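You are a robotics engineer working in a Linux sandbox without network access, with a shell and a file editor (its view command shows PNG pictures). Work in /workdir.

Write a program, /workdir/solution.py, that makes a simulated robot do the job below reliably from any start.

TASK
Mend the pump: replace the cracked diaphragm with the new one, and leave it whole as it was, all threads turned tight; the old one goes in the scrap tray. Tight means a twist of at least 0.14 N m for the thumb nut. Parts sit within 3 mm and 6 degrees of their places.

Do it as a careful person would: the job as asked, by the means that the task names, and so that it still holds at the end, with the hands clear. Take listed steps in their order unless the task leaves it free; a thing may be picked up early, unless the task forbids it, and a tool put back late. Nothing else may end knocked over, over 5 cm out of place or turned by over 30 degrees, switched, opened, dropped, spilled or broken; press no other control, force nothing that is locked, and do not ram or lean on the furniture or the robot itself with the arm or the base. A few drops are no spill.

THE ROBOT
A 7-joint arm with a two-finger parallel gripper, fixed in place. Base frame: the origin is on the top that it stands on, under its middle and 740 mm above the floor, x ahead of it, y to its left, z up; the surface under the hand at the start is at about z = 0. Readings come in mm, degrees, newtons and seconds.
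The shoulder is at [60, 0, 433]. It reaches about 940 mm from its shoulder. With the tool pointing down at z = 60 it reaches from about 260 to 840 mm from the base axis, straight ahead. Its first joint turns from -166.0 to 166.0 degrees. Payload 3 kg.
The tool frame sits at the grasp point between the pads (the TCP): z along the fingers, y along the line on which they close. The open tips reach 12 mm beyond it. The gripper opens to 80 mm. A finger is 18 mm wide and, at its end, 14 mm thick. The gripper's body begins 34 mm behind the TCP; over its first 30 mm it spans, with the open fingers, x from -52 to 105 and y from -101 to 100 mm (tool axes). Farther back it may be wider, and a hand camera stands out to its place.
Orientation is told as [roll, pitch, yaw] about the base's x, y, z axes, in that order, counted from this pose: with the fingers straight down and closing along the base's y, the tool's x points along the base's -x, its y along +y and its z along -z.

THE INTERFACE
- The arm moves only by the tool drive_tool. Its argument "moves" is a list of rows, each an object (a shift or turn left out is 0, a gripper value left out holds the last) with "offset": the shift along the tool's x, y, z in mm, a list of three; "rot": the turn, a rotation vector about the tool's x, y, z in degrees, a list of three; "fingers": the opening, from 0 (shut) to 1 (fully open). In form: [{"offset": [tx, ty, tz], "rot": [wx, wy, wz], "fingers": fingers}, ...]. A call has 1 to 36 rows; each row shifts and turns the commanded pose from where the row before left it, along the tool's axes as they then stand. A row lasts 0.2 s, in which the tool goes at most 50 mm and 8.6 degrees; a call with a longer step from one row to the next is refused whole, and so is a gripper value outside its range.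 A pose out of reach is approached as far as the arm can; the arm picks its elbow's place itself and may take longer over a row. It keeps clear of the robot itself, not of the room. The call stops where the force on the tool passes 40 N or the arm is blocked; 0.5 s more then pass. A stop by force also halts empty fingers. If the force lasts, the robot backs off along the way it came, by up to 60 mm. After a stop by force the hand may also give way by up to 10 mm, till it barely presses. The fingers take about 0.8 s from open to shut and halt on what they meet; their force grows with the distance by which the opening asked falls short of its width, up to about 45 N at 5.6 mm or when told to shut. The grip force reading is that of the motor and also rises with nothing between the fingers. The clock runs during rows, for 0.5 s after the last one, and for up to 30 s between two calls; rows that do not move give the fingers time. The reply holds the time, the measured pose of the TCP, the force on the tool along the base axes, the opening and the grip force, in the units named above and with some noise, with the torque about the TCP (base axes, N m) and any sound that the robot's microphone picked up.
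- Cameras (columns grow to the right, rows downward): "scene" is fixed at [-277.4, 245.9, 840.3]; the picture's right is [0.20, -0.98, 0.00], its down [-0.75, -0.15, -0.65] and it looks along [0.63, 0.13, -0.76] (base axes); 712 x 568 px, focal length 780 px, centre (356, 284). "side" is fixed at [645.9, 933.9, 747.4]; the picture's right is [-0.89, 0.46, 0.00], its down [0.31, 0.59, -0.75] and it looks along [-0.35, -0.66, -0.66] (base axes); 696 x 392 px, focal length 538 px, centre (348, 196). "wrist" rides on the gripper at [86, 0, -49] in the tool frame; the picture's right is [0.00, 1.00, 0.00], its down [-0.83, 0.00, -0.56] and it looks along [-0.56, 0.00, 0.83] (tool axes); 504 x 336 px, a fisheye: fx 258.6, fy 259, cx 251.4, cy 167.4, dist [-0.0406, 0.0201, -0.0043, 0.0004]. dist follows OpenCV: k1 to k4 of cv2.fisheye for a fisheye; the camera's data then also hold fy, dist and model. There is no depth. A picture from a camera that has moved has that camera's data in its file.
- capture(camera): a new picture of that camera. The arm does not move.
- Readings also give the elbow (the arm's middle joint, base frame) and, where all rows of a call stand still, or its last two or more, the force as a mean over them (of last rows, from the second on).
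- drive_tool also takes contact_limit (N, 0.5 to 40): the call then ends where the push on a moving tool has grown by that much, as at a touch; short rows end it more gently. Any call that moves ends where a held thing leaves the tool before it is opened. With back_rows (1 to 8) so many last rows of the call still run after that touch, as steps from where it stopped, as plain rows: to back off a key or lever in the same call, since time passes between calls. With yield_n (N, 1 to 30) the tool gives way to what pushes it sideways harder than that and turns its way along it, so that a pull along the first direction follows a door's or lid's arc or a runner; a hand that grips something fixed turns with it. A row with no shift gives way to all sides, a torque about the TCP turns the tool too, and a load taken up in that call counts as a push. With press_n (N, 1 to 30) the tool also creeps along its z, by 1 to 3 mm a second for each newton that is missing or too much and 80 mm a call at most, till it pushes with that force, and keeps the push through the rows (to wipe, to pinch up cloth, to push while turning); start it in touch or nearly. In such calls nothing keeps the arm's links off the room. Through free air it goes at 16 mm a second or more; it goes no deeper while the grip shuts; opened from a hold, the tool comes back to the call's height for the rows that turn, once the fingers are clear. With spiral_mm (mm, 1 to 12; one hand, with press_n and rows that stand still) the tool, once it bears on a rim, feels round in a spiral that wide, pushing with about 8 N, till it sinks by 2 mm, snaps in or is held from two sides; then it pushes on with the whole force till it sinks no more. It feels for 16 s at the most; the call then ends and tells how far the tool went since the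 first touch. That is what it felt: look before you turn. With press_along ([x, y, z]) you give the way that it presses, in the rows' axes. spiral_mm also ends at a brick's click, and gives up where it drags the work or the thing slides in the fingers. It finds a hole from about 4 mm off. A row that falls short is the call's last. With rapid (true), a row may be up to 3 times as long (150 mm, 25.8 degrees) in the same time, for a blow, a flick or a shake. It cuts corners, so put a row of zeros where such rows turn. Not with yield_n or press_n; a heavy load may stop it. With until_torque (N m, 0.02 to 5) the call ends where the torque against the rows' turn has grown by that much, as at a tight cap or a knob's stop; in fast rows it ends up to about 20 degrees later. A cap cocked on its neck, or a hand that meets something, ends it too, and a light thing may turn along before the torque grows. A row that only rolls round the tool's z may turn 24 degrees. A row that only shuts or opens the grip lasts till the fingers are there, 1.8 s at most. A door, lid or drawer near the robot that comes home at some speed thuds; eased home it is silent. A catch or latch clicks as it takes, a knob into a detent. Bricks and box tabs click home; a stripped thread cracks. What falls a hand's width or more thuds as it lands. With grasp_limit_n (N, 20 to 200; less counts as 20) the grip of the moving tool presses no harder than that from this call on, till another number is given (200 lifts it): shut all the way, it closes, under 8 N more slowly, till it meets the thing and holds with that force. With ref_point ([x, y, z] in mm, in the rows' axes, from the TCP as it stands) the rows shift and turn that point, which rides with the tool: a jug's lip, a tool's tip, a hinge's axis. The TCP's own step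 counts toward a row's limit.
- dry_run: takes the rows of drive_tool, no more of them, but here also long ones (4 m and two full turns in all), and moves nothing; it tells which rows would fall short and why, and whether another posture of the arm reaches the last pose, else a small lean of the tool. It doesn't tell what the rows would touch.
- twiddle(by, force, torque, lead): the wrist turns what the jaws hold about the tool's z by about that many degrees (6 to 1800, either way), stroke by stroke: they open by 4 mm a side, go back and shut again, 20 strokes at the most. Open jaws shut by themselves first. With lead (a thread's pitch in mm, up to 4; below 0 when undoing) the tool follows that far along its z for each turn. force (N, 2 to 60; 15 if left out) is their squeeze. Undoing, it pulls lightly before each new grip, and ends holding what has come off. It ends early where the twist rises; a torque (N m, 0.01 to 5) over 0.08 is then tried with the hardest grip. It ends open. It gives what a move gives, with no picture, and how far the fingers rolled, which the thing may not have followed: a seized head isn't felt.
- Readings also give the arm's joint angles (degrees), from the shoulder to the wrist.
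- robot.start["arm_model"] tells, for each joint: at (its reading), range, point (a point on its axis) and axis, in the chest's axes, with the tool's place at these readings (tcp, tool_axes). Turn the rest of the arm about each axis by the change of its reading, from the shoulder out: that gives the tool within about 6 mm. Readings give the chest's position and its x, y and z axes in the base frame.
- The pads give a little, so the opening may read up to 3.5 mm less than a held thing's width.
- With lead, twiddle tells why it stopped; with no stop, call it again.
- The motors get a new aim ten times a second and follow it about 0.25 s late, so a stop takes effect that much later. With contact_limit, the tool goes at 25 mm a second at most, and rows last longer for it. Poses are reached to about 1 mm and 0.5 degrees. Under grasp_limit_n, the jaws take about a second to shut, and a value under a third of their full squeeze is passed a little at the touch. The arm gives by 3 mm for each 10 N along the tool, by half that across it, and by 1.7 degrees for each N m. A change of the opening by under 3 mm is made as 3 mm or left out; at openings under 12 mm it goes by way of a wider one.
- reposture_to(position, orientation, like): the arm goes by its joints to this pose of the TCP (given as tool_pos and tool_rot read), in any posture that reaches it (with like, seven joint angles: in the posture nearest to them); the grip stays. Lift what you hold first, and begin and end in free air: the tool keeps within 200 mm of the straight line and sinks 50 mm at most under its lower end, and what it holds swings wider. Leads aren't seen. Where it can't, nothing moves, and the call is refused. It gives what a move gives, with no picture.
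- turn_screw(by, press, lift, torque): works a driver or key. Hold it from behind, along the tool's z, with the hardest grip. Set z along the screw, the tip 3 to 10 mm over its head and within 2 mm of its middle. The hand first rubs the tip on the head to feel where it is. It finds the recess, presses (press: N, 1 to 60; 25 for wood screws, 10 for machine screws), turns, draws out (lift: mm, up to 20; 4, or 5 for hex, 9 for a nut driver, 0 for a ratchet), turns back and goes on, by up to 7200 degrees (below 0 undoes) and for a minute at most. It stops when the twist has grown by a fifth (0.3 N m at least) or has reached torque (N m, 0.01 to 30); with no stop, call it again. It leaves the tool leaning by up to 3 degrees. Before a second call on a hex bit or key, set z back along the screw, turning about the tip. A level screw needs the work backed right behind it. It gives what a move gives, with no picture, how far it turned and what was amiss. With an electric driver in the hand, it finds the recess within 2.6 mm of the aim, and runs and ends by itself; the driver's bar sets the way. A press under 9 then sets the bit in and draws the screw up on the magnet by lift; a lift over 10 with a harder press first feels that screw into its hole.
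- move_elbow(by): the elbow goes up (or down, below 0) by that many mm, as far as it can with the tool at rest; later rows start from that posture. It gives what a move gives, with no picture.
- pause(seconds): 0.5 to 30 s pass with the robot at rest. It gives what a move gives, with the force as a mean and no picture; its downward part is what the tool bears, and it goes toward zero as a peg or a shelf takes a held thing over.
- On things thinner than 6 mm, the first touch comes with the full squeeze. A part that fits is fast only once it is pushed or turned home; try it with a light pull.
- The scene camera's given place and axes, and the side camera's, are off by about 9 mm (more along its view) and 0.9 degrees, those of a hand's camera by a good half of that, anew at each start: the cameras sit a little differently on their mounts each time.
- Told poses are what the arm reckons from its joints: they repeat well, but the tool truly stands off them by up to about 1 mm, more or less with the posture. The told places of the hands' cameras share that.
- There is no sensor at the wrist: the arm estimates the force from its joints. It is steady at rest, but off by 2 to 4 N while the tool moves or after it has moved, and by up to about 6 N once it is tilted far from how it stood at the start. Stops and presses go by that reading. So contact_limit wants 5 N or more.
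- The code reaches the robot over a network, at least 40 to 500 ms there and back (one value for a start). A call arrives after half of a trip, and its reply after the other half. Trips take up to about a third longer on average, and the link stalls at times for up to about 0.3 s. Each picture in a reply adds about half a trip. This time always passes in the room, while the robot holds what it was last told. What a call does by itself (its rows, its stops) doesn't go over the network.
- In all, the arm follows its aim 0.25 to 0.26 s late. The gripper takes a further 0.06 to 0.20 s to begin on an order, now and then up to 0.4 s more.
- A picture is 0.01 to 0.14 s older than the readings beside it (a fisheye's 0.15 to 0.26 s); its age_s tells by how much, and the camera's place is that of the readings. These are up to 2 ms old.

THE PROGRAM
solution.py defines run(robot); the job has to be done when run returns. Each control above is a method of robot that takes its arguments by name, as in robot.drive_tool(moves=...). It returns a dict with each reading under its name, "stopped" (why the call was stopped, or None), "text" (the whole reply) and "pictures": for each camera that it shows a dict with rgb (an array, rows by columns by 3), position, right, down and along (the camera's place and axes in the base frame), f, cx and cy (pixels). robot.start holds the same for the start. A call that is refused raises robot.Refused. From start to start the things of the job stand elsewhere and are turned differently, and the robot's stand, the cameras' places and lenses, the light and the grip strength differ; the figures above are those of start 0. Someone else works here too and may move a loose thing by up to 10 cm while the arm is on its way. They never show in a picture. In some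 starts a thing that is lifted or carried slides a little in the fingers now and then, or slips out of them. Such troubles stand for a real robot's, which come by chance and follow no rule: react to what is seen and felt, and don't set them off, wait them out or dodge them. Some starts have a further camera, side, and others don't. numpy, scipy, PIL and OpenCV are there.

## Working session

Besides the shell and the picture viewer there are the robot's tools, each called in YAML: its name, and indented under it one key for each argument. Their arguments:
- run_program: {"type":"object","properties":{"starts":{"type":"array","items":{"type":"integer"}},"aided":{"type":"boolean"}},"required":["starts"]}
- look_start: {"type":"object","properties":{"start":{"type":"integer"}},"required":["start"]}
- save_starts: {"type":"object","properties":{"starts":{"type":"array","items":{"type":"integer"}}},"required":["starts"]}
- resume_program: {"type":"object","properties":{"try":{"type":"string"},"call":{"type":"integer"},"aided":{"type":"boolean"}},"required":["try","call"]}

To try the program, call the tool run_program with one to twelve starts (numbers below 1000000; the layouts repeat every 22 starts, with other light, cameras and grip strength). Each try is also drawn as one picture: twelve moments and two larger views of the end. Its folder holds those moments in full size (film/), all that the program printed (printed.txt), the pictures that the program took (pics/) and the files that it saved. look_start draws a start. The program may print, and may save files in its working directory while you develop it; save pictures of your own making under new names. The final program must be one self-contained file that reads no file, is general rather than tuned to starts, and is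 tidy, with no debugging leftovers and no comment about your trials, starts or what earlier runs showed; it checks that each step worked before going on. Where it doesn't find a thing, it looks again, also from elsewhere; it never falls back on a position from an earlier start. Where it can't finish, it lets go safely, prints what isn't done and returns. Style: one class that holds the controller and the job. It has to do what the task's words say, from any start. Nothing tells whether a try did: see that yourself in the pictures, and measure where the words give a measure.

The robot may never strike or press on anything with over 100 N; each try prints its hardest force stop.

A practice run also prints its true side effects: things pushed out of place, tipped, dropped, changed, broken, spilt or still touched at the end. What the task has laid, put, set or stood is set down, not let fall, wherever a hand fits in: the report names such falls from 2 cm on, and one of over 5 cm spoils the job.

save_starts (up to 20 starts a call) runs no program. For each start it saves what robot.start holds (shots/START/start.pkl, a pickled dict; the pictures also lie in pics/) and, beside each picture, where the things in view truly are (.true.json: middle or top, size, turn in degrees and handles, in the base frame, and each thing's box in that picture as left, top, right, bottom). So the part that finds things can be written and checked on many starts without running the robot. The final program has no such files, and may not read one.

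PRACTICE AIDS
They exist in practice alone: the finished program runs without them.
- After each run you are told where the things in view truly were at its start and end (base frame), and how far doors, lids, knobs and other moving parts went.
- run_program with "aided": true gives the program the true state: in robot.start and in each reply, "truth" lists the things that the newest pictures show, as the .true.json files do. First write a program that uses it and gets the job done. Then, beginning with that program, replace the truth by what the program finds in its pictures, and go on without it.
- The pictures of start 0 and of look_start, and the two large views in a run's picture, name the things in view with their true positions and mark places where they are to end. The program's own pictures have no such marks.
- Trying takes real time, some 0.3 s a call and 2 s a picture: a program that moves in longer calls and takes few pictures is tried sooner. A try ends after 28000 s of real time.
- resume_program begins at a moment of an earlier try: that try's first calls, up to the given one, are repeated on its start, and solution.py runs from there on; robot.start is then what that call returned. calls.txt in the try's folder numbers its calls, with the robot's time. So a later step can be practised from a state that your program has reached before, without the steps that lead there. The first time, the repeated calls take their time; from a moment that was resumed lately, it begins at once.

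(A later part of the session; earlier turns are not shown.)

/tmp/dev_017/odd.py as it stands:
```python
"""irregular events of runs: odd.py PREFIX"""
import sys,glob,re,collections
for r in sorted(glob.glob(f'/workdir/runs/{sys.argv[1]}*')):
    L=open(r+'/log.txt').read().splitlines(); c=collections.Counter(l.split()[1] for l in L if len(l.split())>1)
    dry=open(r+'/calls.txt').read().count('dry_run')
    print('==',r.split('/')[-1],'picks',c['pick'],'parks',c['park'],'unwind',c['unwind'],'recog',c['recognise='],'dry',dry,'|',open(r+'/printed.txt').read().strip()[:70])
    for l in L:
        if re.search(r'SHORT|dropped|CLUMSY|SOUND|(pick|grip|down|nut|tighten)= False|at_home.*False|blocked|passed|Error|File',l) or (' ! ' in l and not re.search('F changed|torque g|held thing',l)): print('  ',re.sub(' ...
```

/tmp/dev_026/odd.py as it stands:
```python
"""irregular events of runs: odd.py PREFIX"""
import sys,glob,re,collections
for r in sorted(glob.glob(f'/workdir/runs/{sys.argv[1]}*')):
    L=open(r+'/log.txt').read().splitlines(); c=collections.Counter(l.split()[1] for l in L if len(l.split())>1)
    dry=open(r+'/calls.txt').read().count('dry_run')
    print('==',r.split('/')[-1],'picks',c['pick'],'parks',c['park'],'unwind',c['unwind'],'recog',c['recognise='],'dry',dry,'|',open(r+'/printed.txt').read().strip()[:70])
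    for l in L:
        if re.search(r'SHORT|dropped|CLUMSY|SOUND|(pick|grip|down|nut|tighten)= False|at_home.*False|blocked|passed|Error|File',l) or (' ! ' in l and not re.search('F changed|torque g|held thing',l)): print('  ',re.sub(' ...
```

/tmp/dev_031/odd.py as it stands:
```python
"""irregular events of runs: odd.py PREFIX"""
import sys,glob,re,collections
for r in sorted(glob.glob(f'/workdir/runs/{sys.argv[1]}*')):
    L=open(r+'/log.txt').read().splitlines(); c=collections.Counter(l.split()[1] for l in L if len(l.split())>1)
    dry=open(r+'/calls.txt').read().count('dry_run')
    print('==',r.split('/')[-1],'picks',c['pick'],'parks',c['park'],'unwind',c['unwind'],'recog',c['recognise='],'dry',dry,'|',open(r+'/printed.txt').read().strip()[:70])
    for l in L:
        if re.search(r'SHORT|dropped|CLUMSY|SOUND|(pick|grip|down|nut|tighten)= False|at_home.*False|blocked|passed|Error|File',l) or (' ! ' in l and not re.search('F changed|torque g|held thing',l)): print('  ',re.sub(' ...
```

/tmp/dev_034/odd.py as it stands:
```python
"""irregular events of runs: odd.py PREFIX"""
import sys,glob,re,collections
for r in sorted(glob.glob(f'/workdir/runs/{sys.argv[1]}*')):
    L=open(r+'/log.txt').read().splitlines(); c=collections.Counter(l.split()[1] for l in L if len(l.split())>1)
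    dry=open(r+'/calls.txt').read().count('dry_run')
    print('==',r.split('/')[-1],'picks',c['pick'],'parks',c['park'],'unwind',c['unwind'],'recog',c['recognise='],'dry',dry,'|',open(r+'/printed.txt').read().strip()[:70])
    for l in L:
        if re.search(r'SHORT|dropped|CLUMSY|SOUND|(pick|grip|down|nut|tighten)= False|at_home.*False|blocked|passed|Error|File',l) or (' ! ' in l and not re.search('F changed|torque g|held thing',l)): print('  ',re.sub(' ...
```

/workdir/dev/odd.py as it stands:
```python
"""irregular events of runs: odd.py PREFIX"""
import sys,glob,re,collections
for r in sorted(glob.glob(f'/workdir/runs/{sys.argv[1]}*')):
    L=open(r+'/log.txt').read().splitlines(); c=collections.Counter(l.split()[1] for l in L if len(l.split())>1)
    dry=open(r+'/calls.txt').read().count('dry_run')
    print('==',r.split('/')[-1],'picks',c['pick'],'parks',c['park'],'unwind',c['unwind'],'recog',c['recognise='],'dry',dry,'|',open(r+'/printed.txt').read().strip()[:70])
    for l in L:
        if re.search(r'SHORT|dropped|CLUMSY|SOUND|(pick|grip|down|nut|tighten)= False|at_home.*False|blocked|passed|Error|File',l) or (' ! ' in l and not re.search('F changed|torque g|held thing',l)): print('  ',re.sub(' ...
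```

run_program:
  starts: [88,89,91,93,94,95,97,98,99,83,84,85]
  aided: true

```text
start 88: the program ran to its end; ended at 999 s after 457 calls; force stops 0; side effects: none; picture: runs/034_start88/film.png
truly, at the start (base frame, mm): new diaphragm middle [294.0, 318.0, 6.0], turned -97.0 degrees; valve plate middle [406.0, 371.0, 100.0], turned -135.0 degrees; seal ring middle [400.0, 378.0, 107.0], turned -135.0 degrees; pump head middle [406.0, 371.0, 121.0], turned -135.0 degrees; thumb nut middle [428.0, 350.0, 131.0], turned -135.0 degrees; thumb nut middle [410.0, 417.0, 131.0], turned -135.0 degrees; thumb nut middle [361.0, 368.0, 131.0], turned -135.0 degrees; cracked diaphragm middle [406.0, 371.0, 86.0], turned -135.0 degrees; scrap top [223.0, 131.0, 4.0], turned -132.0 degrees; leaflet middle [609.0, 254.0, 133.0], turned -137.0 degrees; scrap tray middle [223.0, 131.0, 14.0], turned -132.0 degrees
truly, at the end (base frame, mm): new diaphragm middle [401.0, 388.0, 86.0], turned -15.0 degrees; valve plate middle [402.0, 388.0, 100.0], turned -15.0 degrees; seal ring middle [399.0, 379.0, 106.0], turned -16.0 degrees; pump head middle [407.0, 371.0, 120.0], turned -135.0 degrees; thumb nut middle [428.0, 350.0, 130.0], turned 20.0 degrees; thumb nut middle [410.0, 417.0, 130.0], turned -174.0 degrees; thumb nut middle [361.0, 368.0, 130.0], turned -110.0 degrees; cracked diaphragm middle [246.0, 136.0, 10.0], turned 158.0 degrees; scrap top [223.0, 131.0, 4.0], turned -132.0 degrees; leaflet middle [609.0, 254.0, 133.0], turned -137.0 degrees; scrap tray middle [223.0, 131.0, 14.0], turned -132.0 degrees
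The pump is mended.

start 89: the program ran to its end; ended at 363 s after 171 calls; force stops 0; side effects: dp cracked was dropped, not set down; picture: runs/034_start89/film.png
truly, at the start (base frame, mm): new diaphragm middle [337.0, 339.0, 6.0], turned 178.0 degrees; valve plate middle [230.0, 406.0, 100.0], turned 45.0 degrees; seal ring middle [237.0, 400.0, 107.0], turned 45.0 degrees; pump head middle [230.0, 406.0, 121.0], turned 45.0 degrees; thumb nut middle [209.0, 428.0, 131.0], turned 45.0 degrees; thumb nut middle [226.0, 361.0, 131.0], turned 45.0 degrees; thumb nut middle [275.0, 410.0, 131.0], turned 45.0 degrees; cracked diaphragm middle [230.0, 406.0, 86.0], turned 45.0 degrees; scrap top [414.0, 647.0, 4.0], turned 48.0 degrees
truly, at the end (base frame, mm): new diaphragm middle [337.0, 339.0, 6.0], turned 178.0 degrees; valve plate middle [542.0, 519.0, 8.0], turned 62.0 degrees; seal ring middle [551.0, 514.0, 15.0], turned 62.0 degrees; pump head middle [429.0, 391.0, 12.0], turned 61.0 degrees; thumb nut middle [393.0, 458.0, 13.0], turned 112.0 degrees; thumb nut middle [267.0, 237.0, 13.0], turned 111.0 degrees; thumb nut middle [454.0, 497.0, 13.0], turned 122.0 degrees; cracked diaphragm middle [289.0, 511.0, 6.0], turned 110.0 degrees; scrap top [414.0, 647.0, 4.0], turned 48.0 degrees; scrap tray middle [414.0, 647.0, 14.0], turned 48.0 degrees; leaflet middle [89.0, 525.0, 133.0], turned 44.0 degrees
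Stopped: the cracked diaphragm lies where the hand cannot take it. Not done: lay the cracked diaphragm in the scrap tray; fit the new diaphragm, the valve plate and the head; turn the thumb nuts tight.

start 91: the program ran to its end; ended at 779 s after 391 calls; force stops 0; side effects: none; picture: runs/034_start91/film.png
truly, at the start (base frame, mm): new diaphragm middle [366.0, 209.0, 6.0], turned 28.0 degrees; valve plate middle [477.0, 301.0, 100.0], turned -135.0 degrees; seal ring middle [470.0, 308.0, 107.0], turned -135.0 degrees; pump head middle [477.0, 301.0, 121.0], turned -135.0 degrees; thumb nut middle [499.0, 279.0, 131.0], turned -135.0 degrees; thumb nut middle [481.0, 346.0, 131.0], turned -135.0 degrees; thumb nut middle [432.0, 297.0, 131.0], turned -135.0 degrees; cracked diaphragm middle [477.0, 301.0, 86.0], turned -135.0 degrees; scrap top [293.0, 60.0, 4.0], turned -132.0 degrees; leaflet middle [704.0, 138.0, 133.0], turned -143.0 degrees
truly, at the end (base frame, mm): new diaphragm middle [462.0, 306.0, 86.0], turned 105.0 degrees; valve plate middle [478.0, 301.0, 100.0], turned -135.0 degrees; seal ring middle [471.0, 308.0, 106.0], turned -135.0 degrees; pump head middle [477.0, 301.0, 120.0], turned -135.0 degrees; thumb nut middle [499.0, 279.0, 130.0], turned 37.0 degrees; thumb nut middle [481.0, 346.0, 131.0], turned 72.0 degrees; thumb nut middle [432.0, 297.0, 130.0], turned 150.0 degrees; cracked diaphragm middle [315.0, 65.0, 10.0], turned 151.0 degrees; scrap top [293.0, 60.0, 4.0], turned -132.0 degrees; leaflet middle [704.0, 138.0, 133.0], turned -143.0 degrees; scrap tray middle [293.0, 60.0, 14.0], turned -132.0 degrees
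The pump is mended.

start 93: the program ran to its end; ended at 1072 s after 538 calls; force stops 1, the hardest at 40 N; side effects: none; picture: runs/034_start93/film.png
truly, at the start (base frame, mm): new diaphragm middle [264.0, 51.0, 6.0], turned 179.0 degrees; valve plate middle [500.0, 25.0, 100.0], turned 0.0 degrees; pump head middle [500.0, 25.0, 121.0], turned 0.0 degrees; thumb nut middle [500.0, 55.0, 131.0], turned 0.0 degrees; thumb nut middle [465.0, -5.0, 131.0], turned 0.0 degrees; thumb nut middle [535.0, -5.0, 131.0], turned 0.0 degrees; cracked diaphragm middle [500.0, 25.0, 86.0], turned 0.0 degrees; scrap top [800.0, 65.0, 4.0], turned 3.0 degrees; leaflet middle [458.0, 295.0, 133.0], turned -9.0 degrees
truly, at the end (base frame, mm): new diaphragm middle [491.0, 10.0, 86.0], turned 120.0 degrees; valve plate middle [500.0, 25.0, 100.0], turned 0.0 degrees; pump head middle [500.0, 24.0, 120.0], turned 0.0 degrees; thumb nut middle [500.0, 55.0, 130.0], turned 169.0 degrees; thumb nut middle [465.0, -5.0, 130.0], turned 111.0 degrees; thumb nut middle [535.0, -5.0, 130.0], turned -110.0 degrees; cracked diaphragm middle [798.0, 74.0, 10.0], turned 20.0 degrees; scrap top [800.0, 65.0, 4.0], turned 3.0 degrees; leaflet middle [458.0, 295.0, 133.0], turned -9.0 degrees; scrap tray middle [800.0, 65.0, 14.0], turned 3.0 degrees
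The pump is mended.

start 94: the program ran to its end; ended at 1192 s after 538 calls; force stops 0; side effects: none; picture: runs/034_start94/film.png
truly, at the start (base frame, mm): new diaphragm middle [436.0, 197.0, 6.0], turned -125.0 degrees; valve plate middle [350.0, 125.0, 100.0], turned 0.0 degrees; seal ring middle [350.0, 115.0, 107.0], turned 0.0 degrees; pump head middle [350.0, 125.0, 121.0], turned 0.0 degrees; thumb nut middle [350.0, 155.0, 131.0], turned 0.0 degrees; thumb nut middle [315.0, 95.0, 131.0], turned 0.0 degrees; thumb nut middle [385.0, 95.0, 131.0], turned 0.0 degrees; cracked diaphragm middle [350.0, 125.0, 86.0], turned 0.0 degrees; scrap top [650.0, 165.0, 4.0], turned 3.0 degrees
truly, at the end (base frame, mm): new diaphragm middle [359.0, 109.0, 86.0], turned -120.0 degrees; valve plate middle [351.0, 125.0, 100.0], turned 0.0 degrees; seal ring middle [350.0, 115.0, 106.0], turned -36.0 degrees; pump head middle [350.0, 124.0, 120.0], turned 0.0 degrees; thumb nut middle [350.0, 155.0, 130.0], turned -170.0 degrees; thumb nut middle [315.0, 95.0, 130.0], turned 7.0 degrees; thumb nut middle [385.0, 95.0, 130.0], turned -94.0 degrees; cracked diaphragm middle [645.0, 172.0, 10.0], turned 31.0 degrees; scrap top [650.0, 165.0, 4.0], turned 3.0 degrees; leaflet middle [363.0, 445.0, 133.0], turned 4.0 degrees; scrap tray middle [650.0, 165.0, 14.0], turned 3.0 degrees
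The pump is mended.

start 95: the program ran to its end; ended at 922 s after 466 calls; force stops 0; side effects: none; picture: runs/034_start95/film.png
truly, at the start (base frame, mm): new diaphragm middle [496.0, 461.0, 6.0], turned 139.0 degrees; valve plate middle [406.0, 371.0, 100.0], turned -135.0 degrees; seal ring middle [400.0, 378.0, 107.0], turned -135.0 degrees; pump head middle [406.0, 371.0, 121.0], turned -135.0 degrees; thumb nut middle [428.0, 350.0, 131.0], turned -135.0 degrees; thumb nut middle [410.0, 417.0, 131.0], turned -135.0 degrees; thumb nut middle [361.0, 368.0, 131.0], turned -135.0 degrees; cracked diaphragm middle [406.0, 371.0, 86.0], turned -135.0 degrees; scrap top [223.0, 131.0, 4.0], turned -132.0 degrees; scrap tray middle [223.0, 131.0, 14.0], turned -132.0 degrees
truly, at the end (base frame, mm): new diaphragm middle [391.0, 376.0, 86.0], turned 105.0 degrees; valve plate middle [407.0, 371.0, 100.0], turned -135.0 degrees; pump head middle [406.0, 371.0, 120.0], turned -136.0 degrees; thumb nut middle [428.0, 350.0, 130.0], turned 43.0 degrees; thumb nut middle [410.0, 417.0, 130.0], turned -10.0 degrees; thumb nut middle [361.0, 368.0, 130.0], turned 126.0 degrees; cracked diaphragm middle [221.0, 121.0, 10.0], turned 175.0 degrees; scrap top [223.0, 131.0, 4.0], turned -132.0 degrees; leaflet middle [646.0, 217.0, 133.0], turned -118.0 degrees; scrap tray middle [223.0, 131.0, 14.0], turned -132.0 degrees
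The pump is mended.

start 97: the program ran to its end; ended at 786 s after 389 calls; force stops 0; side effects: none; picture: runs/034_start97/film.png
truly, at the start (base frame, mm): new diaphragm middle [263.0, -61.0, 6.0], turned -20.0 degrees; valve plate middle [500.0, 25.0, 100.0], turned 0.0 degrees; pump head middle [500.0, 25.0, 121.0], turned 0.0 degrees; thumb nut middle [500.0, 55.0, 131.0], turned 0.0 degrees; thumb nut middle [465.0, -5.0, 131.0], turned 0.0 degrees; thumb nut middle [535.0, -5.0, 131.0], turned 0.0 degrees; cracked diaphragm middle [500.0, 25.0, 86.0], turned 0.0 degrees; scrap top [800.0, 65.0, 4.0], turned 3.0 degrees
truly, at the end (base frame, mm): new diaphragm middle [500.0, 24.0, 86.0], turned 0.0 degrees; valve plate middle [500.0, 25.0, 100.0], turned 1.0 degrees; pump head middle [500.0, 24.0, 120.0], turned 0.0 degrees; thumb nut middle [500.0, 55.0, 130.0], turned 158.0 degrees; thumb nut middle [465.0, -5.0, 130.0], turned 97.0 degrees; thumb nut middle [535.0, -5.0, 130.0], turned 36.0 degrees; cracked diaphragm middle [798.0, 73.0, 10.0], turned 20.0 degrees; scrap top [800.0, 65.0, 4.0], turned 3.0 degrees; leaflet middle [551.0, 316.0, 133.0], turned 4.0 degrees; scrap tray middle [800.0, 65.0, 14.0], turned 3.0 degrees
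The pump is mended.

start 98: the program ran to its end; ended at 1031 s after 505 calls; force stops 0; side effects: none; picture: runs/034_start98/film.png
truly, at the start (base frame, mm): new diaphragm middle [603.0, 481.0, 6.0], turned -31.0 degrees; valve plate middle [477.0, 301.0, 100.0], turned -135.0 degrees; seal ring middle [470.0, 307.0, 107.0], turned -135.0 degrees; pump head middle [477.0, 301.0, 121.0], turned -135.0 degrees; thumb nut middle [499.0, 279.0, 131.0], turned -135.0 degrees; thumb nut middle [481.0, 346.0, 131.0], turned -135.0 degrees; thumb nut middle [432.0, 297.0, 131.0], turned -135.0 degrees; cracked diaphragm middle [477.0, 301.0, 86.0], turned -135.0 degrees; scrap top [293.0, 60.0, 4.0], turned -132.0 degrees; leaflet middle [558.0, 59.0, 133.0], turned -137.0 degrees
truly, at the end (base frame, mm): new diaphragm middle [474.0, 317.0, 86.0], turned -15.0 degrees; valve plate middle [478.0, 300.0, 100.0], turned -135.0 degrees; seal ring middle [471.0, 307.0, 106.0], turned -135.0 degrees; pump head middle [477.0, 300.0, 120.0], turned -135.0 degrees; thumb nut middle [499.0, 279.0, 130.0], turned 131.0 degrees; thumb nut middle [481.0, 346.0, 130.0], turned 161.0 degrees; thumb nut middle [432.0, 297.0, 130.0], turned 99.0 degrees; cracked diaphragm middle [304.0, 62.0, 10.0], turned -90.0 degrees; scrap top [293.0, 60.0, 4.0], turned -132.0 degrees; leaflet middle [558.0, 59.0, 133.0], turned -137.0 degrees; scrap tray middle [293.0, 60.0, 14.0], turned -132.0 degrees
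The pump is mended.

start 99: the program ran to its end; ended at 813 s after 408 calls; force stops 0; side effects: none; picture: runs/034_start99/film.png
truly, at the start (base frame, mm): new diaphragm middle [506.0, 488.0, 6.0], turned 116.0 degrees; valve plate middle [477.0, 301.0, 100.0], turned -135.0 degrees; pump head middle [477.0, 301.0, 121.0], turned -135.0 degrees; thumb nut middle [499.0, 279.0, 131.0], turned -135.0 degrees; thumb nut middle [481.0, 346.0, 131.0], turned -135.0 degrees; thumb nut middle [432.0, 297.0, 131.0], turned -135.0 degrees; cracked diaphragm middle [477.0, 301.0, 86.0], turned -135.0 degrees; scrap top [293.0, 60.0, 4.0], turned -132.0 degrees; scrap tray middle [293.0, 60.0, 14.0], turned -132.0 degrees
truly, at the end (base frame, mm): new diaphragm middle [461.0, 305.0, 86.0], turned 105.0 degrees; valve plate middle [477.0, 301.0, 100.0], turned -135.0 degrees; seal ring middle [470.0, 308.0, 106.0], turned -135.0 degrees; pump head middle [477.0, 300.0, 120.0], turned -135.0 degrees; thumb nut middle [499.0, 279.0, 130.0], turned 41.0 degrees; thumb nut middle [481.0, 346.0, 130.0], turned -174.0 degrees; thumb nut middle [432.0, 297.0, 130.0], turned 130.0 degrees; cracked diaphragm middle [309.0, 59.0, 10.0], turned 153.0 degrees; scrap top [293.0, 60.0, 4.0], turned -132.0 degrees; leaflet middle [715.0, 140.0, 133.0], turned -118.0 degrees; scrap tray middle [293.0, 60.0, 14.0], turned -132.0 degrees
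The pump is mended.

start 83: the program ran to its end; ended at 980 s after 587 calls; force stops 0; side effects: none; picture: runs/034_start83/film.png
truly, at the start (base frame, mm): new diaphragm middle [454.0, 484.0, 6.0], turned 134.0 degrees; valve plate middle [406.0, 371.0, 100.0], turned -135.0 degrees; seal ring middle [400.0, 378.0, 107.0], turned -135.0 degrees; pump head middle [406.0, 371.0, 121.0], turned -135.0 degrees; thumb nut middle [428.0, 350.0, 131.0], turned -135.0 degrees; thumb nut middle [410.0, 417.0, 131.0], turned -135.0 degrees; thumb nut middle [361.0, 368.0, 131.0], turned -135.0 degrees; cracked diaphragm middle [406.0, 371.0, 86.0], turned -135.0 degrees; scrap top [223.0, 131.0, 4.0], turned -132.0 degrees; leaflet middle [612.0, 201.0, 133.0], turned -126.0 degrees
truly, at the end (base frame, mm): new diaphragm middle [391.0, 376.0, 86.0], turned 105.0 degrees; valve plate middle [391.0, 376.0, 100.0], turned 105.0 degrees; seal ring middle [401.0, 379.0, 107.0], turned -69.0 degrees; pump head middle [355.0, 543.0, 12.0], turned -43.0 degrees; thumb nut middle [248.0, 310.0, 13.0], turned -45.0 degrees; thumb nut middle [329.0, 230.0, 13.0], turned -62.0 degrees; thumb nut middle [233.0, 379.0, 13.0], turned -37.0 degrees; cracked diaphragm middle [238.0, 145.0, 10.0], turned 145.0 degrees; scrap top [223.0, 131.0, 4.0], turned -132.0 degrees; leaflet middle [612.0, 201.0, 133.0], turned -126.0 degrees; scrap tray middle [223.0, 131.0, 14.0], turned -132.0 degrees
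Stopped: there is no room to put the seal ring down. Not done: fit the new diaphragm, the valve plate and the head; turn the thumb nuts tight.

start 84: the program ran to its end; ended at 923 s after 465 calls; force stops 0; side effects: none; picture: runs/034_start84/film.png
truly, at the start (base frame, mm): new diaphragm middle [362.0, 259.0, 6.0], turned 116.0 degrees; valve plate middle [230.0, 336.0, 100.0], turned 45.0 degrees; pump head middle [230.0, 336.0, 121.0], turned 45.0 degrees; thumb nut middle [209.0, 357.0, 131.0], turned 45.0 degrees; thumb nut middle [226.0, 290.0, 131.0], turned 45.0 degrees; thumb nut middle [275.0, 339.0, 131.0], turned 45.0 degrees; cracked diaphragm middle [230.0, 336.0, 86.0], turned 45.0 degrees; scrap top [414.0, 576.0, 4.0], turned 48.0 degrees; leaflet middle [62.0, 575.0, 133.0], turned 54.0 degrees
truly, at the end (base frame, mm): new diaphragm middle [235.0, 319.0, 86.0], turned 165.0 degrees; valve plate middle [231.0, 336.0, 100.0], turned 45.0 degrees; seal ring middle [238.0, 329.0, 106.0], turned 45.0 degrees; pump head middle [230.0, 335.0, 120.0], turned 45.0 degrees; thumb nut middle [209.0, 357.0, 130.0], turned -36.0 degrees; thumb nut middle [226.0, 290.0, 130.0], turned -23.0 degrees; thumb nut middle [275.0, 339.0, 130.0], turned -62.0 degrees; cracked diaphragm middle [404.0, 580.0, 10.0], turned 78.0 degrees; scrap top [414.0, 576.0, 4.0], turned 48.0 degrees; leaflet middle [62.0, 575.0, 133.0], turned 54.0 degrees; scrap tray middle [414.0, 576.0, 14.0], turned 48.0 degrees
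The pump is mended.

start 85: the program ran to its end; ended at 727 s after 400 calls; force stops 0; side effects: none; picture: runs/034_start85/film.png
truly, at the start (base frame, mm): new diaphragm middle [301.0, 222.0, 6.0], turned 71.0 degrees; valve plate middle [350.0, 125.0, 100.0], turned 0.0 degrees; seal ring middle [350.0, 115.0, 107.0], turned 0.0 degrees; pump head middle [350.0, 125.0, 121.0], turned 0.0 degrees; thumb nut middle [350.0, 155.0, 131.0], turned 0.0 degrees; thumb nut middle [315.0, 95.0, 131.0], turned 0.0 degrees; thumb nut middle [385.0, 95.0, 131.0], turned 0.0 degrees; cracked diaphragm middle [350.0, 125.0, 86.0], turned 0.0 degrees; scrap top [650.0, 165.0, 4.0], turned 3.0 degrees; scrap tray middle [650.0, 165.0, 14.0], turned 3.0 degrees; leaflet middle [340.0, 441.0, 133.0], turned 5.0 degrees
truly, at the end (base frame, mm): new diaphragm middle [350.0, 125.0, 86.0], turned 0.0 degrees; valve plate middle [358.0, 110.0, 102.0], turned -120.0 degrees; seal ring middle [350.0, 150.0, 71.0], turned 2.0 degrees; pump head middle [450.0, -11.0, 12.0], turned 14.0 degrees; thumb nut middle [490.0, 204.0, 13.0], turned 71.0 degrees; thumb nut middle [506.0, 60.0, 13.0], turned 79.0 degrees; thumb nut middle [512.0, 140.0, 13.0], turned 94.0 degrees; cracked diaphragm middle [646.0, 172.0, 10.0], turned 30.0 degrees; scrap top [650.0, 165.0, 4.0], turned 3.0 degrees; leaflet middle [340.0, 441.0, 133.0], turned 5.0 degrees; scrap tray middle [650.0, 165.0, 14.0], turned 3.0 degrees
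Stopped: the seal ring lies where the hand cannot take it. Not done: fit the new diaphragm, the valve plate and the head; turn the thumb nuts tight.
```

```bash
cd /workdir; python3 dev/odd.py 034 | grep -v "SOUND\|dropped= \|start_nut= \|set_down= "; tail -8 runs/034_start89/log.txt | cut -c1-140
```

```text
== 034_start83 picks 19 parks 19 unwind 1 recog 21 dry 74 | Stopped: there is no room to put the seal ring down. Not done: fit the
   100 CLUMSY thumb nut [247.4, 312.4, 58.2]
   330 CLUMSY valve plate [155.0, 326.8, 44.4]
   456 CLUMSY valve plate [399.5, 378.7, 154.9]
   576 ! [533.5, 453.2, 65.6] 119 w 13.9 q 8 -48 SHORT
   658 CLUMSY seal ring [509.2, 438.5, 151.5]
   743 CLUMSY seal ring [542.1, 468.0, 151.1]
== 034_start84 picks 12 parks 7 unwind 1 recog 11 dry 24 | The pump is mended.
   406 ! [-74.1, 287.5, 190.5] 166 w 65.7 q 118 -36 SHORT
   502 pick= False w0.0
== 034_start85 picks 15 parks 9 unwind 0 recog 26 dry 27 | Stopped: the seal ring lies where the hand cannot take it. Not done: f
   263 CLUMSY thumb nut [513.9, 139.3, 58.0]
   369 CLUMSY cracked diaphragm [436.6, 129.5, 162.0]
   508 CLUMSY valve plate [570.8, -2.5, 48.7]
   535 pick= False w55.8
   562 pick= False w55.8
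   622 at_home= seal (350.3,114.8,104.0 y-0.3 t0.0) #80#81 False 0.96(350.8,148.1,118.6 y-269.0 t91.6)
   634 pick= False w55.8
   644 at_home= seal (350.3,114.8,104.0 y-0.3 t0.0) #85#86 False 0.91(351.6,148.3,118.6 y-268.7 t92.7)
   672 at_home= seal (350.3,114.8,104.0 y-0.3 t0.0) #92#93 False 0.95(351.7,150.5,118.8 y89.2 t92.9)
   680 pick= False w3.7
   691 at_home= seal (350.3,114.8,104.0 y-0.3 t0.0) #97#98 False 0.94(351.8,150.5,118.8 y89.7 t93.0)
   722 at_home= seal (350.3,114.8,104.0 y-0.3 t0.0) #106#107 False 0.44(349.6,154.1,65.1 y-266.1 t20.4)
== 034_start88 picks 12 parks 8 unwind 2 recog 14 dry 34 | The pump is mended.
   99 CLUMSY thumb nut [458.6, 442.2, 177.9]
   130 CLUMSY thumb nut [484.3, 517.9, 58.0]
   212 CLUMSY thumb nut [417.9, 544.6, 56.6]
   293 CLUMSY thumb nut [427.5, 415.3, 165.9]
   379 CLUMSY valve plate [205.2, 306.9, 150.4]
== 034_start89 picks 4 parks 5 unwind 0 recog 9 dry 8 | Stopped: the cracked diaphragm lies where the hand cannot take it. Not
   343 CLUMSY cracked diaphragm [334.4, 536.8, 172.2]
== 034_start91 picks 9 parks 5 unwind 1 recog 8 dry 15 | The pump is mended.
== 034_start93 picks 17 parks 8 unwind 0 recog 22 dry 30 | The pump is mended.
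   97 CLUMSY thumb nut [656.4, -42.4, 98.2]
   282 CLUMSY pump head [601.8, -115.1, 149.8]
   529 CLUMSY pump head [591.6, -101.7, 149.5]
   554 CLUMSY pump head [556.1, -54.8, 151.4]
   581 pick= False w55.6
   612 pick= False w55.6
   633 ! [568.1, -71.4, 13.8] 96 w 55.6 q -20 -137 row 1: F passed its limit at 40 N (the readings are from aft
   720 CLUMSY thumb nut [499.9, 54.9, 146.9]
   782 pick= False w24.2
== 034_start94 picks 13 parks 7 unwind 2 recog 20 dry 21 | The pump is mended.
   300 CLUMSY pump head [470.5, 62.2, 150.0]
   452 CLUMSY cracked diaphragm [481.0, 137.1, 167.3]
   815 CLUMSY thumb nut [329.9, 101.1, 177.6]
   842 ! [314.8, 94.2, 150.5] -163 w 23.6 q 164 -210 SHORT
   846 CLUMSY thumb nut [315.1, 94.3, 149.3]
   866 ! [315.8, 95.1, 149.9] -162 w 23.6 q 163 -208 SHORT
   891 CLUMSY thumb nut [315.3, 95.0, 146.4]
   913 ! [316.1, 95.2, 149.6] -162 w 24.2 q 165 -210 SHORT
   999 ! [320.8, 97.7, 160.7] -163 w 33.5 q 122 -201 SHORT
== 034_start95 picks 11 parks 5 unwind 1 recog 10 dry 56 | The pump is mended.
   323 CLUMSY valve plate [337.2, 531.9, 46.6]
   372 CLUMSY cracked diaphragm [249.7, 146.1, 49.3]
   409 CLUMSY cracked diaphragm [259.3, 153.6, 95.7]
== 034_start97 picks 9 parks 5 unwind 1 recog 6 dry 15 | The pump is mended.
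== 034_start98 picks 14 parks 6 unwind 1 recog 15 dry 26 | The pump is mended.
   95 CLUMSY thumb nut [342.9, 245.5, 178.4]
   339 CLUMSY cracked diaphragm [334.6, 70.9, 157.9]
   491 CLUMSY pump head [337.3, 335.4, 151.1]
   518 CLUMSY pump head [470.8, 307.3, 155.1]
   593 at_home= pump (470.4,308.1,109.0 y-135.1 t0.0) #72#73 False 0.88(450.8,308.2,117.7 y-152.7 t21.2)
   808 CLUMSY thumb nut [455.7, 360.3, 177.9]
   844 ! [564.0, 448.0, 47.3] 87 w 23.8 q 33 -43 row 3: the arm was blocked (hand on something outside); the 
   846 ! [564.6, 448.5, 47.0] 87 w 23.8 q 33 -43 row 3: the arm was blocked (hand on something outside); the 
   847 ! [562.7, 451.7, 50.4] 87 w 23.8 q 35 -34 row 1: the arm was blocked (hand on something outside); the 
== 034_start99 picks 10 parks 5 unwind 1 recog 9 dry 17 | The pump is mended.
   173 CLUMSY thumb nut [315.2, 250.5, 177.3]
   438 CLUMSY pump head [409.0, 319.9, 154.5]
346   locate= scrap #32#33 (416.8,647.7,0.0 y47.5 t0.0)
351  recognise= #34#35 cracked 0.98(299.5,514.4,0.0 y-250.1 t0.0) 
351  locate= cracked #34#35 (299.5,514.4,0.0 y-250.1 t0.0)
356  recognise= #36#37 scrap 0.74(415.1,646.8,-0.0 y47.9 t0.0) 
356  locate= scrap #36#37 (415.1,646.8,-0.0 y47.9 t0.0)
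356  pick cracked #34#35
356   best_grip= cracked  
356 withdraw
```

```bash
cd /workdir && tail -60 runs/034_start83/log.txt | cut -c1-140
```

```text
792    measure_grip= True #109 (0.2,22.2,12.5 y30.3 t0.1v) w6.1
795    set_down (566.2,483.6,12.5 y90.0 t0.1v) 0
798     measure_grip= True #111 (-0.0,22.5,12.4 y30.3 t0.1v) w6.0
801     ! [566.6, 484.3, 13.2] 90 w 6.0 q 26 -27 row 7: F changed by 
807  locate= seal #112 (543.9,484.9,0.0 y59.5 t0.0)
807  pick seal #112
807   best_grip= seal (567.9,484.7,12.7 y89.5 t0.0v) 20 
818  thread_on
818   measure_grip= True #114 (0.2,22.8,11.2 y30.0 t0.6v) w6.1
821   measure_grip= True #115 (1.0,22.7,11.1 y30.0 t0.6v) w6.1
821   park
821    measure_grip= True #116 (1.0,22.5,10.9 y30.0 t0.6v) w6.1
824    set_down (566.7,484.6,11.5 y90.0 t1.4v) 0
827     measure_grip= True #118 (0.5,23.4,10.9 y30.0 t0.5v) w6.1
830     ! [567.6, 484.6, 12.2] 90 w 6.1 q 25 -29 row 7: F changed by 
836  locate= seal #119 (543.6,485.0,0.0 y59.6 t0.0)
836  pick seal #119
836   best_grip= seal (567.6,484.9,12.7 y89.6 t0.0v) 20 
847  thread_on
847   measure_grip= True #121 (0.4,22.9,11.6 y30.0 t0.2v) w6.1
850   measure_grip= True #122 (1.0,22.8,11.3 y30.0 t0.2v) w6.1
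850   park
850    measure_grip= True #123 (1.0,22.7,11.4 y30.0 t0.2v) w6.1
853    set_down (566.7,484.7,12.1 y90.0 t1.8v) 0
856     measure_grip= True #125 (0.5,22.8,11.2 y30.0 t0.2v) w6.1
860     ! [567.9, 484.8, 12.2] 90 w 6.1 q 23 -29 row 7: F changed by 
865  locate= seal #126 (544.7,484.6,0.0 y60.2 t0.0)
865  pick seal #126
865   best_grip= seal (520.7,484.5,12.7 y-269.8 t0.0v) 20 
876  thread_on
876   measure_grip= True #128 (-0.9,-23.6,11.6 y30.4 t0.2v) w6.3
880   measure_grip= True #129 (0.5,-23.5,11.1 y30.4 t0.1v) w6.3
880   park
880    measure_grip= True #130 (0.7,-23.6,11.1 y30.4 t0.1v) w6.3
883    set_down (520.6,484.5,12.3 y90.0 t1.9v) 0
885     measure_grip= True #132 (-0.7,-23.7,11.1 y30.4 t0.2v) w6.5
889     ! [521.0, 485.3, 12.2] 90 w 6.5 q 22 -23 row 7: F changed by 
894  locate= seal #133 (544.1,484.9,0.0 y59.1 t0.0)
894  pick seal #133
894   best_grip= seal (568.1,484.5,12.7 y89.1 t0.0v) 20 
906  thread_on
906   measure_grip= True #135 (-0.5,22.8,10.7 y29.9 t1.2v) w6.5
909   measure_grip= True #136 (0.1,23.5,11.3 y29.9 t1.1v) w6.5
909   park
909    measure_grip= True #137 (0.1,23.4,11.3 y29.9 t1.1v) w6.5
912    set_down (567.6,483.5,11.8 y90.0 t0.9v) 0
914     measure_grip= True #139 (-0.2,22.8,10.7 y29.9 t1.2v) w6.3
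918     ! [567.6, 483.9, 12.1] 90 w 6.3 q 22 -31 row 7: F changed by 
924  locate= seal #140 (544.3,484.4,0.0 y60.0 t0.0)
924  pick seal #140
924   best_grip= seal (568.3,484.5,12.7 y-270.0 t0.0v) 20 
935  thread_on
935   measure_grip= True #142 (-0.9,22.5,10.5 y29.9 t0.8v) w6.1
938   measure_grip= True #143 (-0.5,22.9,11.0 y29.9 t0.7v) w6.1
938   park
938    measure_grip= True #144 (-0.5,22.8,11.0 y29.8 t0.7v) w6.1
938 withdraw
938  park
938   measure_grip= True #145 (-0.6,22.8,11.1 y29.8 t0.5v) w6.1
973  ! [417.1, 394.8, 119.6] 135 w 6.1 q 31 -56 row 11: F changed by
```

View /workdir/runs/034_start89/film.png

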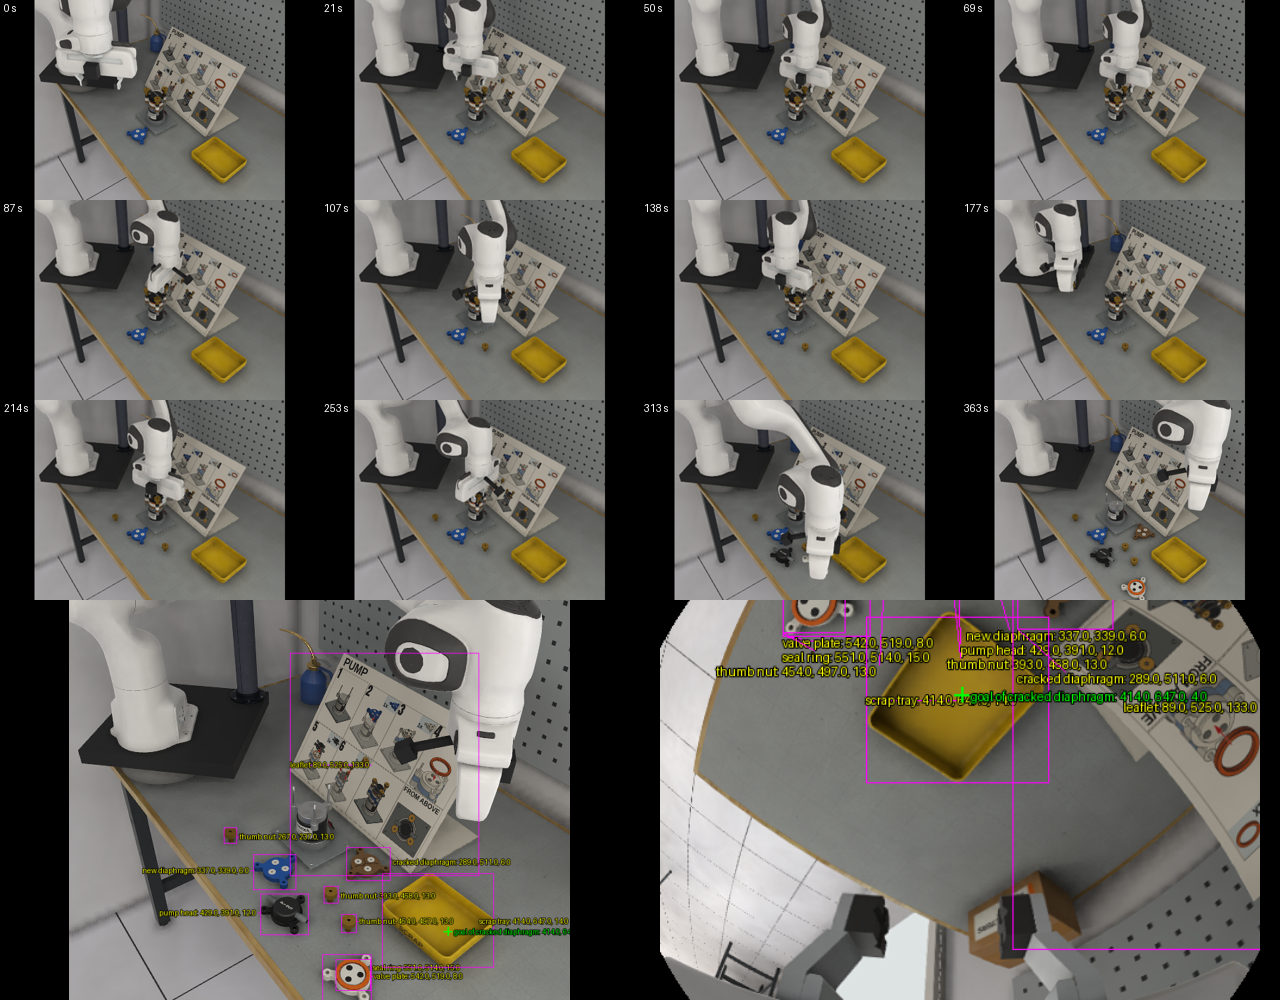

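```bash
cd /workdir && tail -22 runs/034_start91/log.txt | cut -c1-140; echo; sed -n '/^55[0-9] /,/^65[0-9] /p' runs/034_start93/log.txt | cut -c1-140; echo; sed -n '/^808 /,/^86[0-9] /p' runs/034_start98/log.txt | cut -c1-140; echo;  sed -n '/^508 /,/^63[0-9] /p' runs/034_start85/log.txt | cut -c1-140
```

```text
627  pick thumb #68#69
627   best_grip= thumb (309.2,273.9,26.0 y90.0 t0.0v) 37 
638  start_nut 330
643   measure_grip= True #71 (0.9,0.1,26.4 y-2.8 t0.5v) w23.8
648   ! [431.5, 296.6, 148.8] -144 w 23.7 q 49 -138 row 8: F changed by 
653   pull_test= True F -8.7 z 148.6
704 tighten 90
724  ! [499.1, 278.6, 147.2] 20 w 23.7 q 16 26 row 17: the torque g
730  ! [499.5, 278.9, 147.0] -161 w 23.7 q 46 -131 row 3: the torque gr
731 tighten= True  
731 tighten 210
738  ! [481.5, 345.9, 147.5] -164 w 24.1 q 45 -123 row 3: the torque gr
743  ! [481.6, 345.8, 147.6] -176 w 23.9 q 43 -112 row 4: the torque gr
744 tighten= True  
744 tighten 330
763  ! [433.2, 296.4, 147.2] 160 w 23.7 q 40 -89 row 6: the torque gr
768  ! [432.9, 296.9, 147.1] -167 w 23.7 q 45 -118 row 3: the torque gr
769 tighten= True  
776 at_home= thumb (499.8,278.8,118.0 y-135.1 t0.0) #72#73 True 0.95(499.2,278.3,116.5 y-141.7 t0.6)
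776 at_home= thumb (482.0,345.7,118.0 y-135.1 t0.0) #72#73 True 0.96(481.7,345.6,117.0 y-127.5 t0.3)
776 at_home= thumb (432.9,296.8,118.0 y-135.1 t0.0) #72#73 True 0.91(432.2,296.5,116.7 y-141.5 t1.2)
776 withdraw

554   CLUMSY pump head [556.1, -54.8, 151.4]
555   dropped= True 
559  recognise= #70#71 pump 0.71(567.2,-72.4,10.5 y-113.9 t5.2v) 
559  locate= pump #70#71 (567.2,-72.4,10.5 y-113.9 t5.2v)
559  pick pump #70#71
559   best_grip= pump (567.2,-72.5,12.0 y-84.0 t4.9v) 70 
581  pick= False w55.6
590  recognise= #73#74 pump 0.70(567.2,-72.4,10.5 y-114.1 t5.2v) 
590  locate= pump #73#74 (567.2,-72.4,10.5 y-114.1 t5.2v)
590  pick pump #73#74
590   best_grip= pump (567.2,-72.5,12.0 y-84.2 t15.1v) 70 
612  pick= False w55.6
621  recognise= #76#77 pump 0.72(567.1,-72.3,10.5 y-113.9 t5.2v) 
621  locate= pump #76#77 (567.1,-72.3,10.5 y-113.9 t5.2v)
621  pick pump #76#77
621   best_grip= pump (567.1,-72.5,12.0 y-264.0 t4.9v) 70 
633   ! [568.1, -71.4, 13.8] 96 w 55.6 q -20 -137 row 1: F passed its limit at 40 N (the readings are from aft
634  thread_on
634   measure_grip= True #79 (3.1,-0.1,3.1 y-152.5 t16.6) w56.9
634   park
634    measure_grip= True #80 (3.6,-0.1,2.5 y-151.8 t18.4) w56.9
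641    set_down (605.3,-114.0,24.2 y33.0 t18.4v) 0
643     measure_grip= True #82 (4.0,-1.0,1.3 y-154.4 t22.2) w56.9
655  recognise= #83#84 pump 0.80(603.7,-115.3,0.0 y-176.7 t0.0) 

808   CLUMSY thumb nut [455.7, 360.3, 177.9]
809   dropped= True 
809  start_nut= False 
817  recognise= #88#89 thumb 0.82(353.5,478.0,12.3 y-125.0 t90.0) 
822  recognise= #90#91 thumb 0.81(353.5,476.8,12.3 y-125.3 t90.0) 
822  locate= thumb #90#91 (353.5,476.8,12.3 y-125.3 t90.0)
822  pick thumb #90#91
822   best_grip= thumb (333.5,490.9,16.3 y-215.3 t135.0) 37 
835  start_nut 330
835   park
835    measure_grip= True #93 (13.3,-0.2,20.4 y-90.2 t132.9) w23.8
841    set_down (563.2,447.4,26.1 y86.5 t29.1v) 0
843     measure_grip= True #95 (13.6,-0.0,19.7 y-90.2 t134.4) w23.8
844     ! [564.0, 448.0, 47.3] 87 w 23.8 q 33 -43 row 3: the arm was blocked (hand on something outside); the 
846     ! [564.6, 448.5, 47.0] 87 w 23.8 q 33 -43 row 3: the arm was blocked (hand on something outside); the 
846    set_down= False 
847    ! [562.7, 451.7, 50.4] 87 w 23.8 q 35 -34 row 1: the arm was blocked (hand on something outside); the 
851    set_down (320.3,242.0,25.5 y42.9 t29.6v) 0
853     measure_grip= True #97 (13.1,0.5,20.1 y-90.2 t134.0) w23.8
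856     ! [320.6, 242.3, 26.2] 43 w 23.8 q 45 95 row 7: F changed by 
860  start_nut= False 

508     CLUMSY valve plate [570.8, -2.5, 48.7]
510     dropped= True 
510    set_down= False 
513  recognise= #63#64 valve 0.62(570.8,3.2,0.0 y9.1 t0.0) 
513  recognise= #63#64 valve 0.90(570.8,3.2,0.0 y9.1 t0.0) 
513  locate= valve #63#64 (570.8,3.2,0.0 y-110.9 t0.0)
513  pick valve #63#64
513   best_grip= valve (570.8,3.2,14.2 y39.1 t0.0v) 70 
534   ! [570.9, 2.8, 19.4] 39 w 69.7 q -2 -46 row 6: F changed by 
535  pick= False w55.8
539  recognise= #66#67 valve 0.62(570.9,3.2,0.0 y9.0 t0.0) 
539  recognise= #66#67 valve 0.89(570.9,3.2,0.0 y9.0 t0.0) 
539  locate= valve #66#67 (570.9,3.2,0.0 y-111.0 t0.0)
539  pick valve #66#67
539   best_grip= valve (570.9,3.2,14.2 y-81.0 t0.0v) 70 
560   ! [570.5, 3.7, 19.3] -81 w 69.7 q -10 54 row 6: F changed by 
562  pick= False w55.8
565  recognise= #69#70 valve 0.59(566.0,2.3,-0.0 y9.9 t0.0) 
565  recognise= #69#70 valve 0.86(565.9,2.4,0.0 y-110.1 t0.0) 
565  locate= valve #69#70 (565.9,2.4,0.0 y-110.1 t0.0)
565  pick valve #69#70
565   best_grip= valve (565.9,2.4,14.2 y-20.1 t0.0v) 70 
582  thread_on
582   measure_grip= True #72 (-0.2,0.4,15.0 y-270.0 t0.1v) w55.8
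586   measure_grip= True #73 (0.1,-0.7,14.7 y-270.0 t1.5v) w55.4
594   ! [350.0, 114.4, 108.9] 90 w 55.4 q 2 -64 row 8: F changed by 
596   measure_grip= True #74 (-0.1,-0.6,14.6 y-269.8 t2.7v) w55.4
604   ! [350.0, 115.3, 108.6] 90 w 55.4 q -11 -49 row 8: F changed by 
608  locate= valve #75 (350.1,114.7,94.0 y-0.5 t0.0)
614  at_home= valve (350.3,114.8,92.0 y-0.3 t0.0) #76#77 True 0.81(350.0,115.6,94.2 y-0.4 t5.3)
614 bring seal  
617  recognise= #78#79 seal 0.98(350.5,148.1,117.9 y-97.7 t91.9) 
617  locate= seal #78#79 (350.5,148.1,117.9 y-269.1 t91.9)
622  at_home= seal (350.3,114.8,104.0 y-0.3 t0.0) #80#81 False 0.96(350.8,148.1,118.6 y-269.0 t91.6)
622  pick seal #78#79
622   best_grip= seal (332.7,147.4,147.1 y61.0 t0.0v) 20 
631   ! [333.4, 148.2, 156.7] 61 w 19.7 q 139 -64 row 6: F changed by 
```

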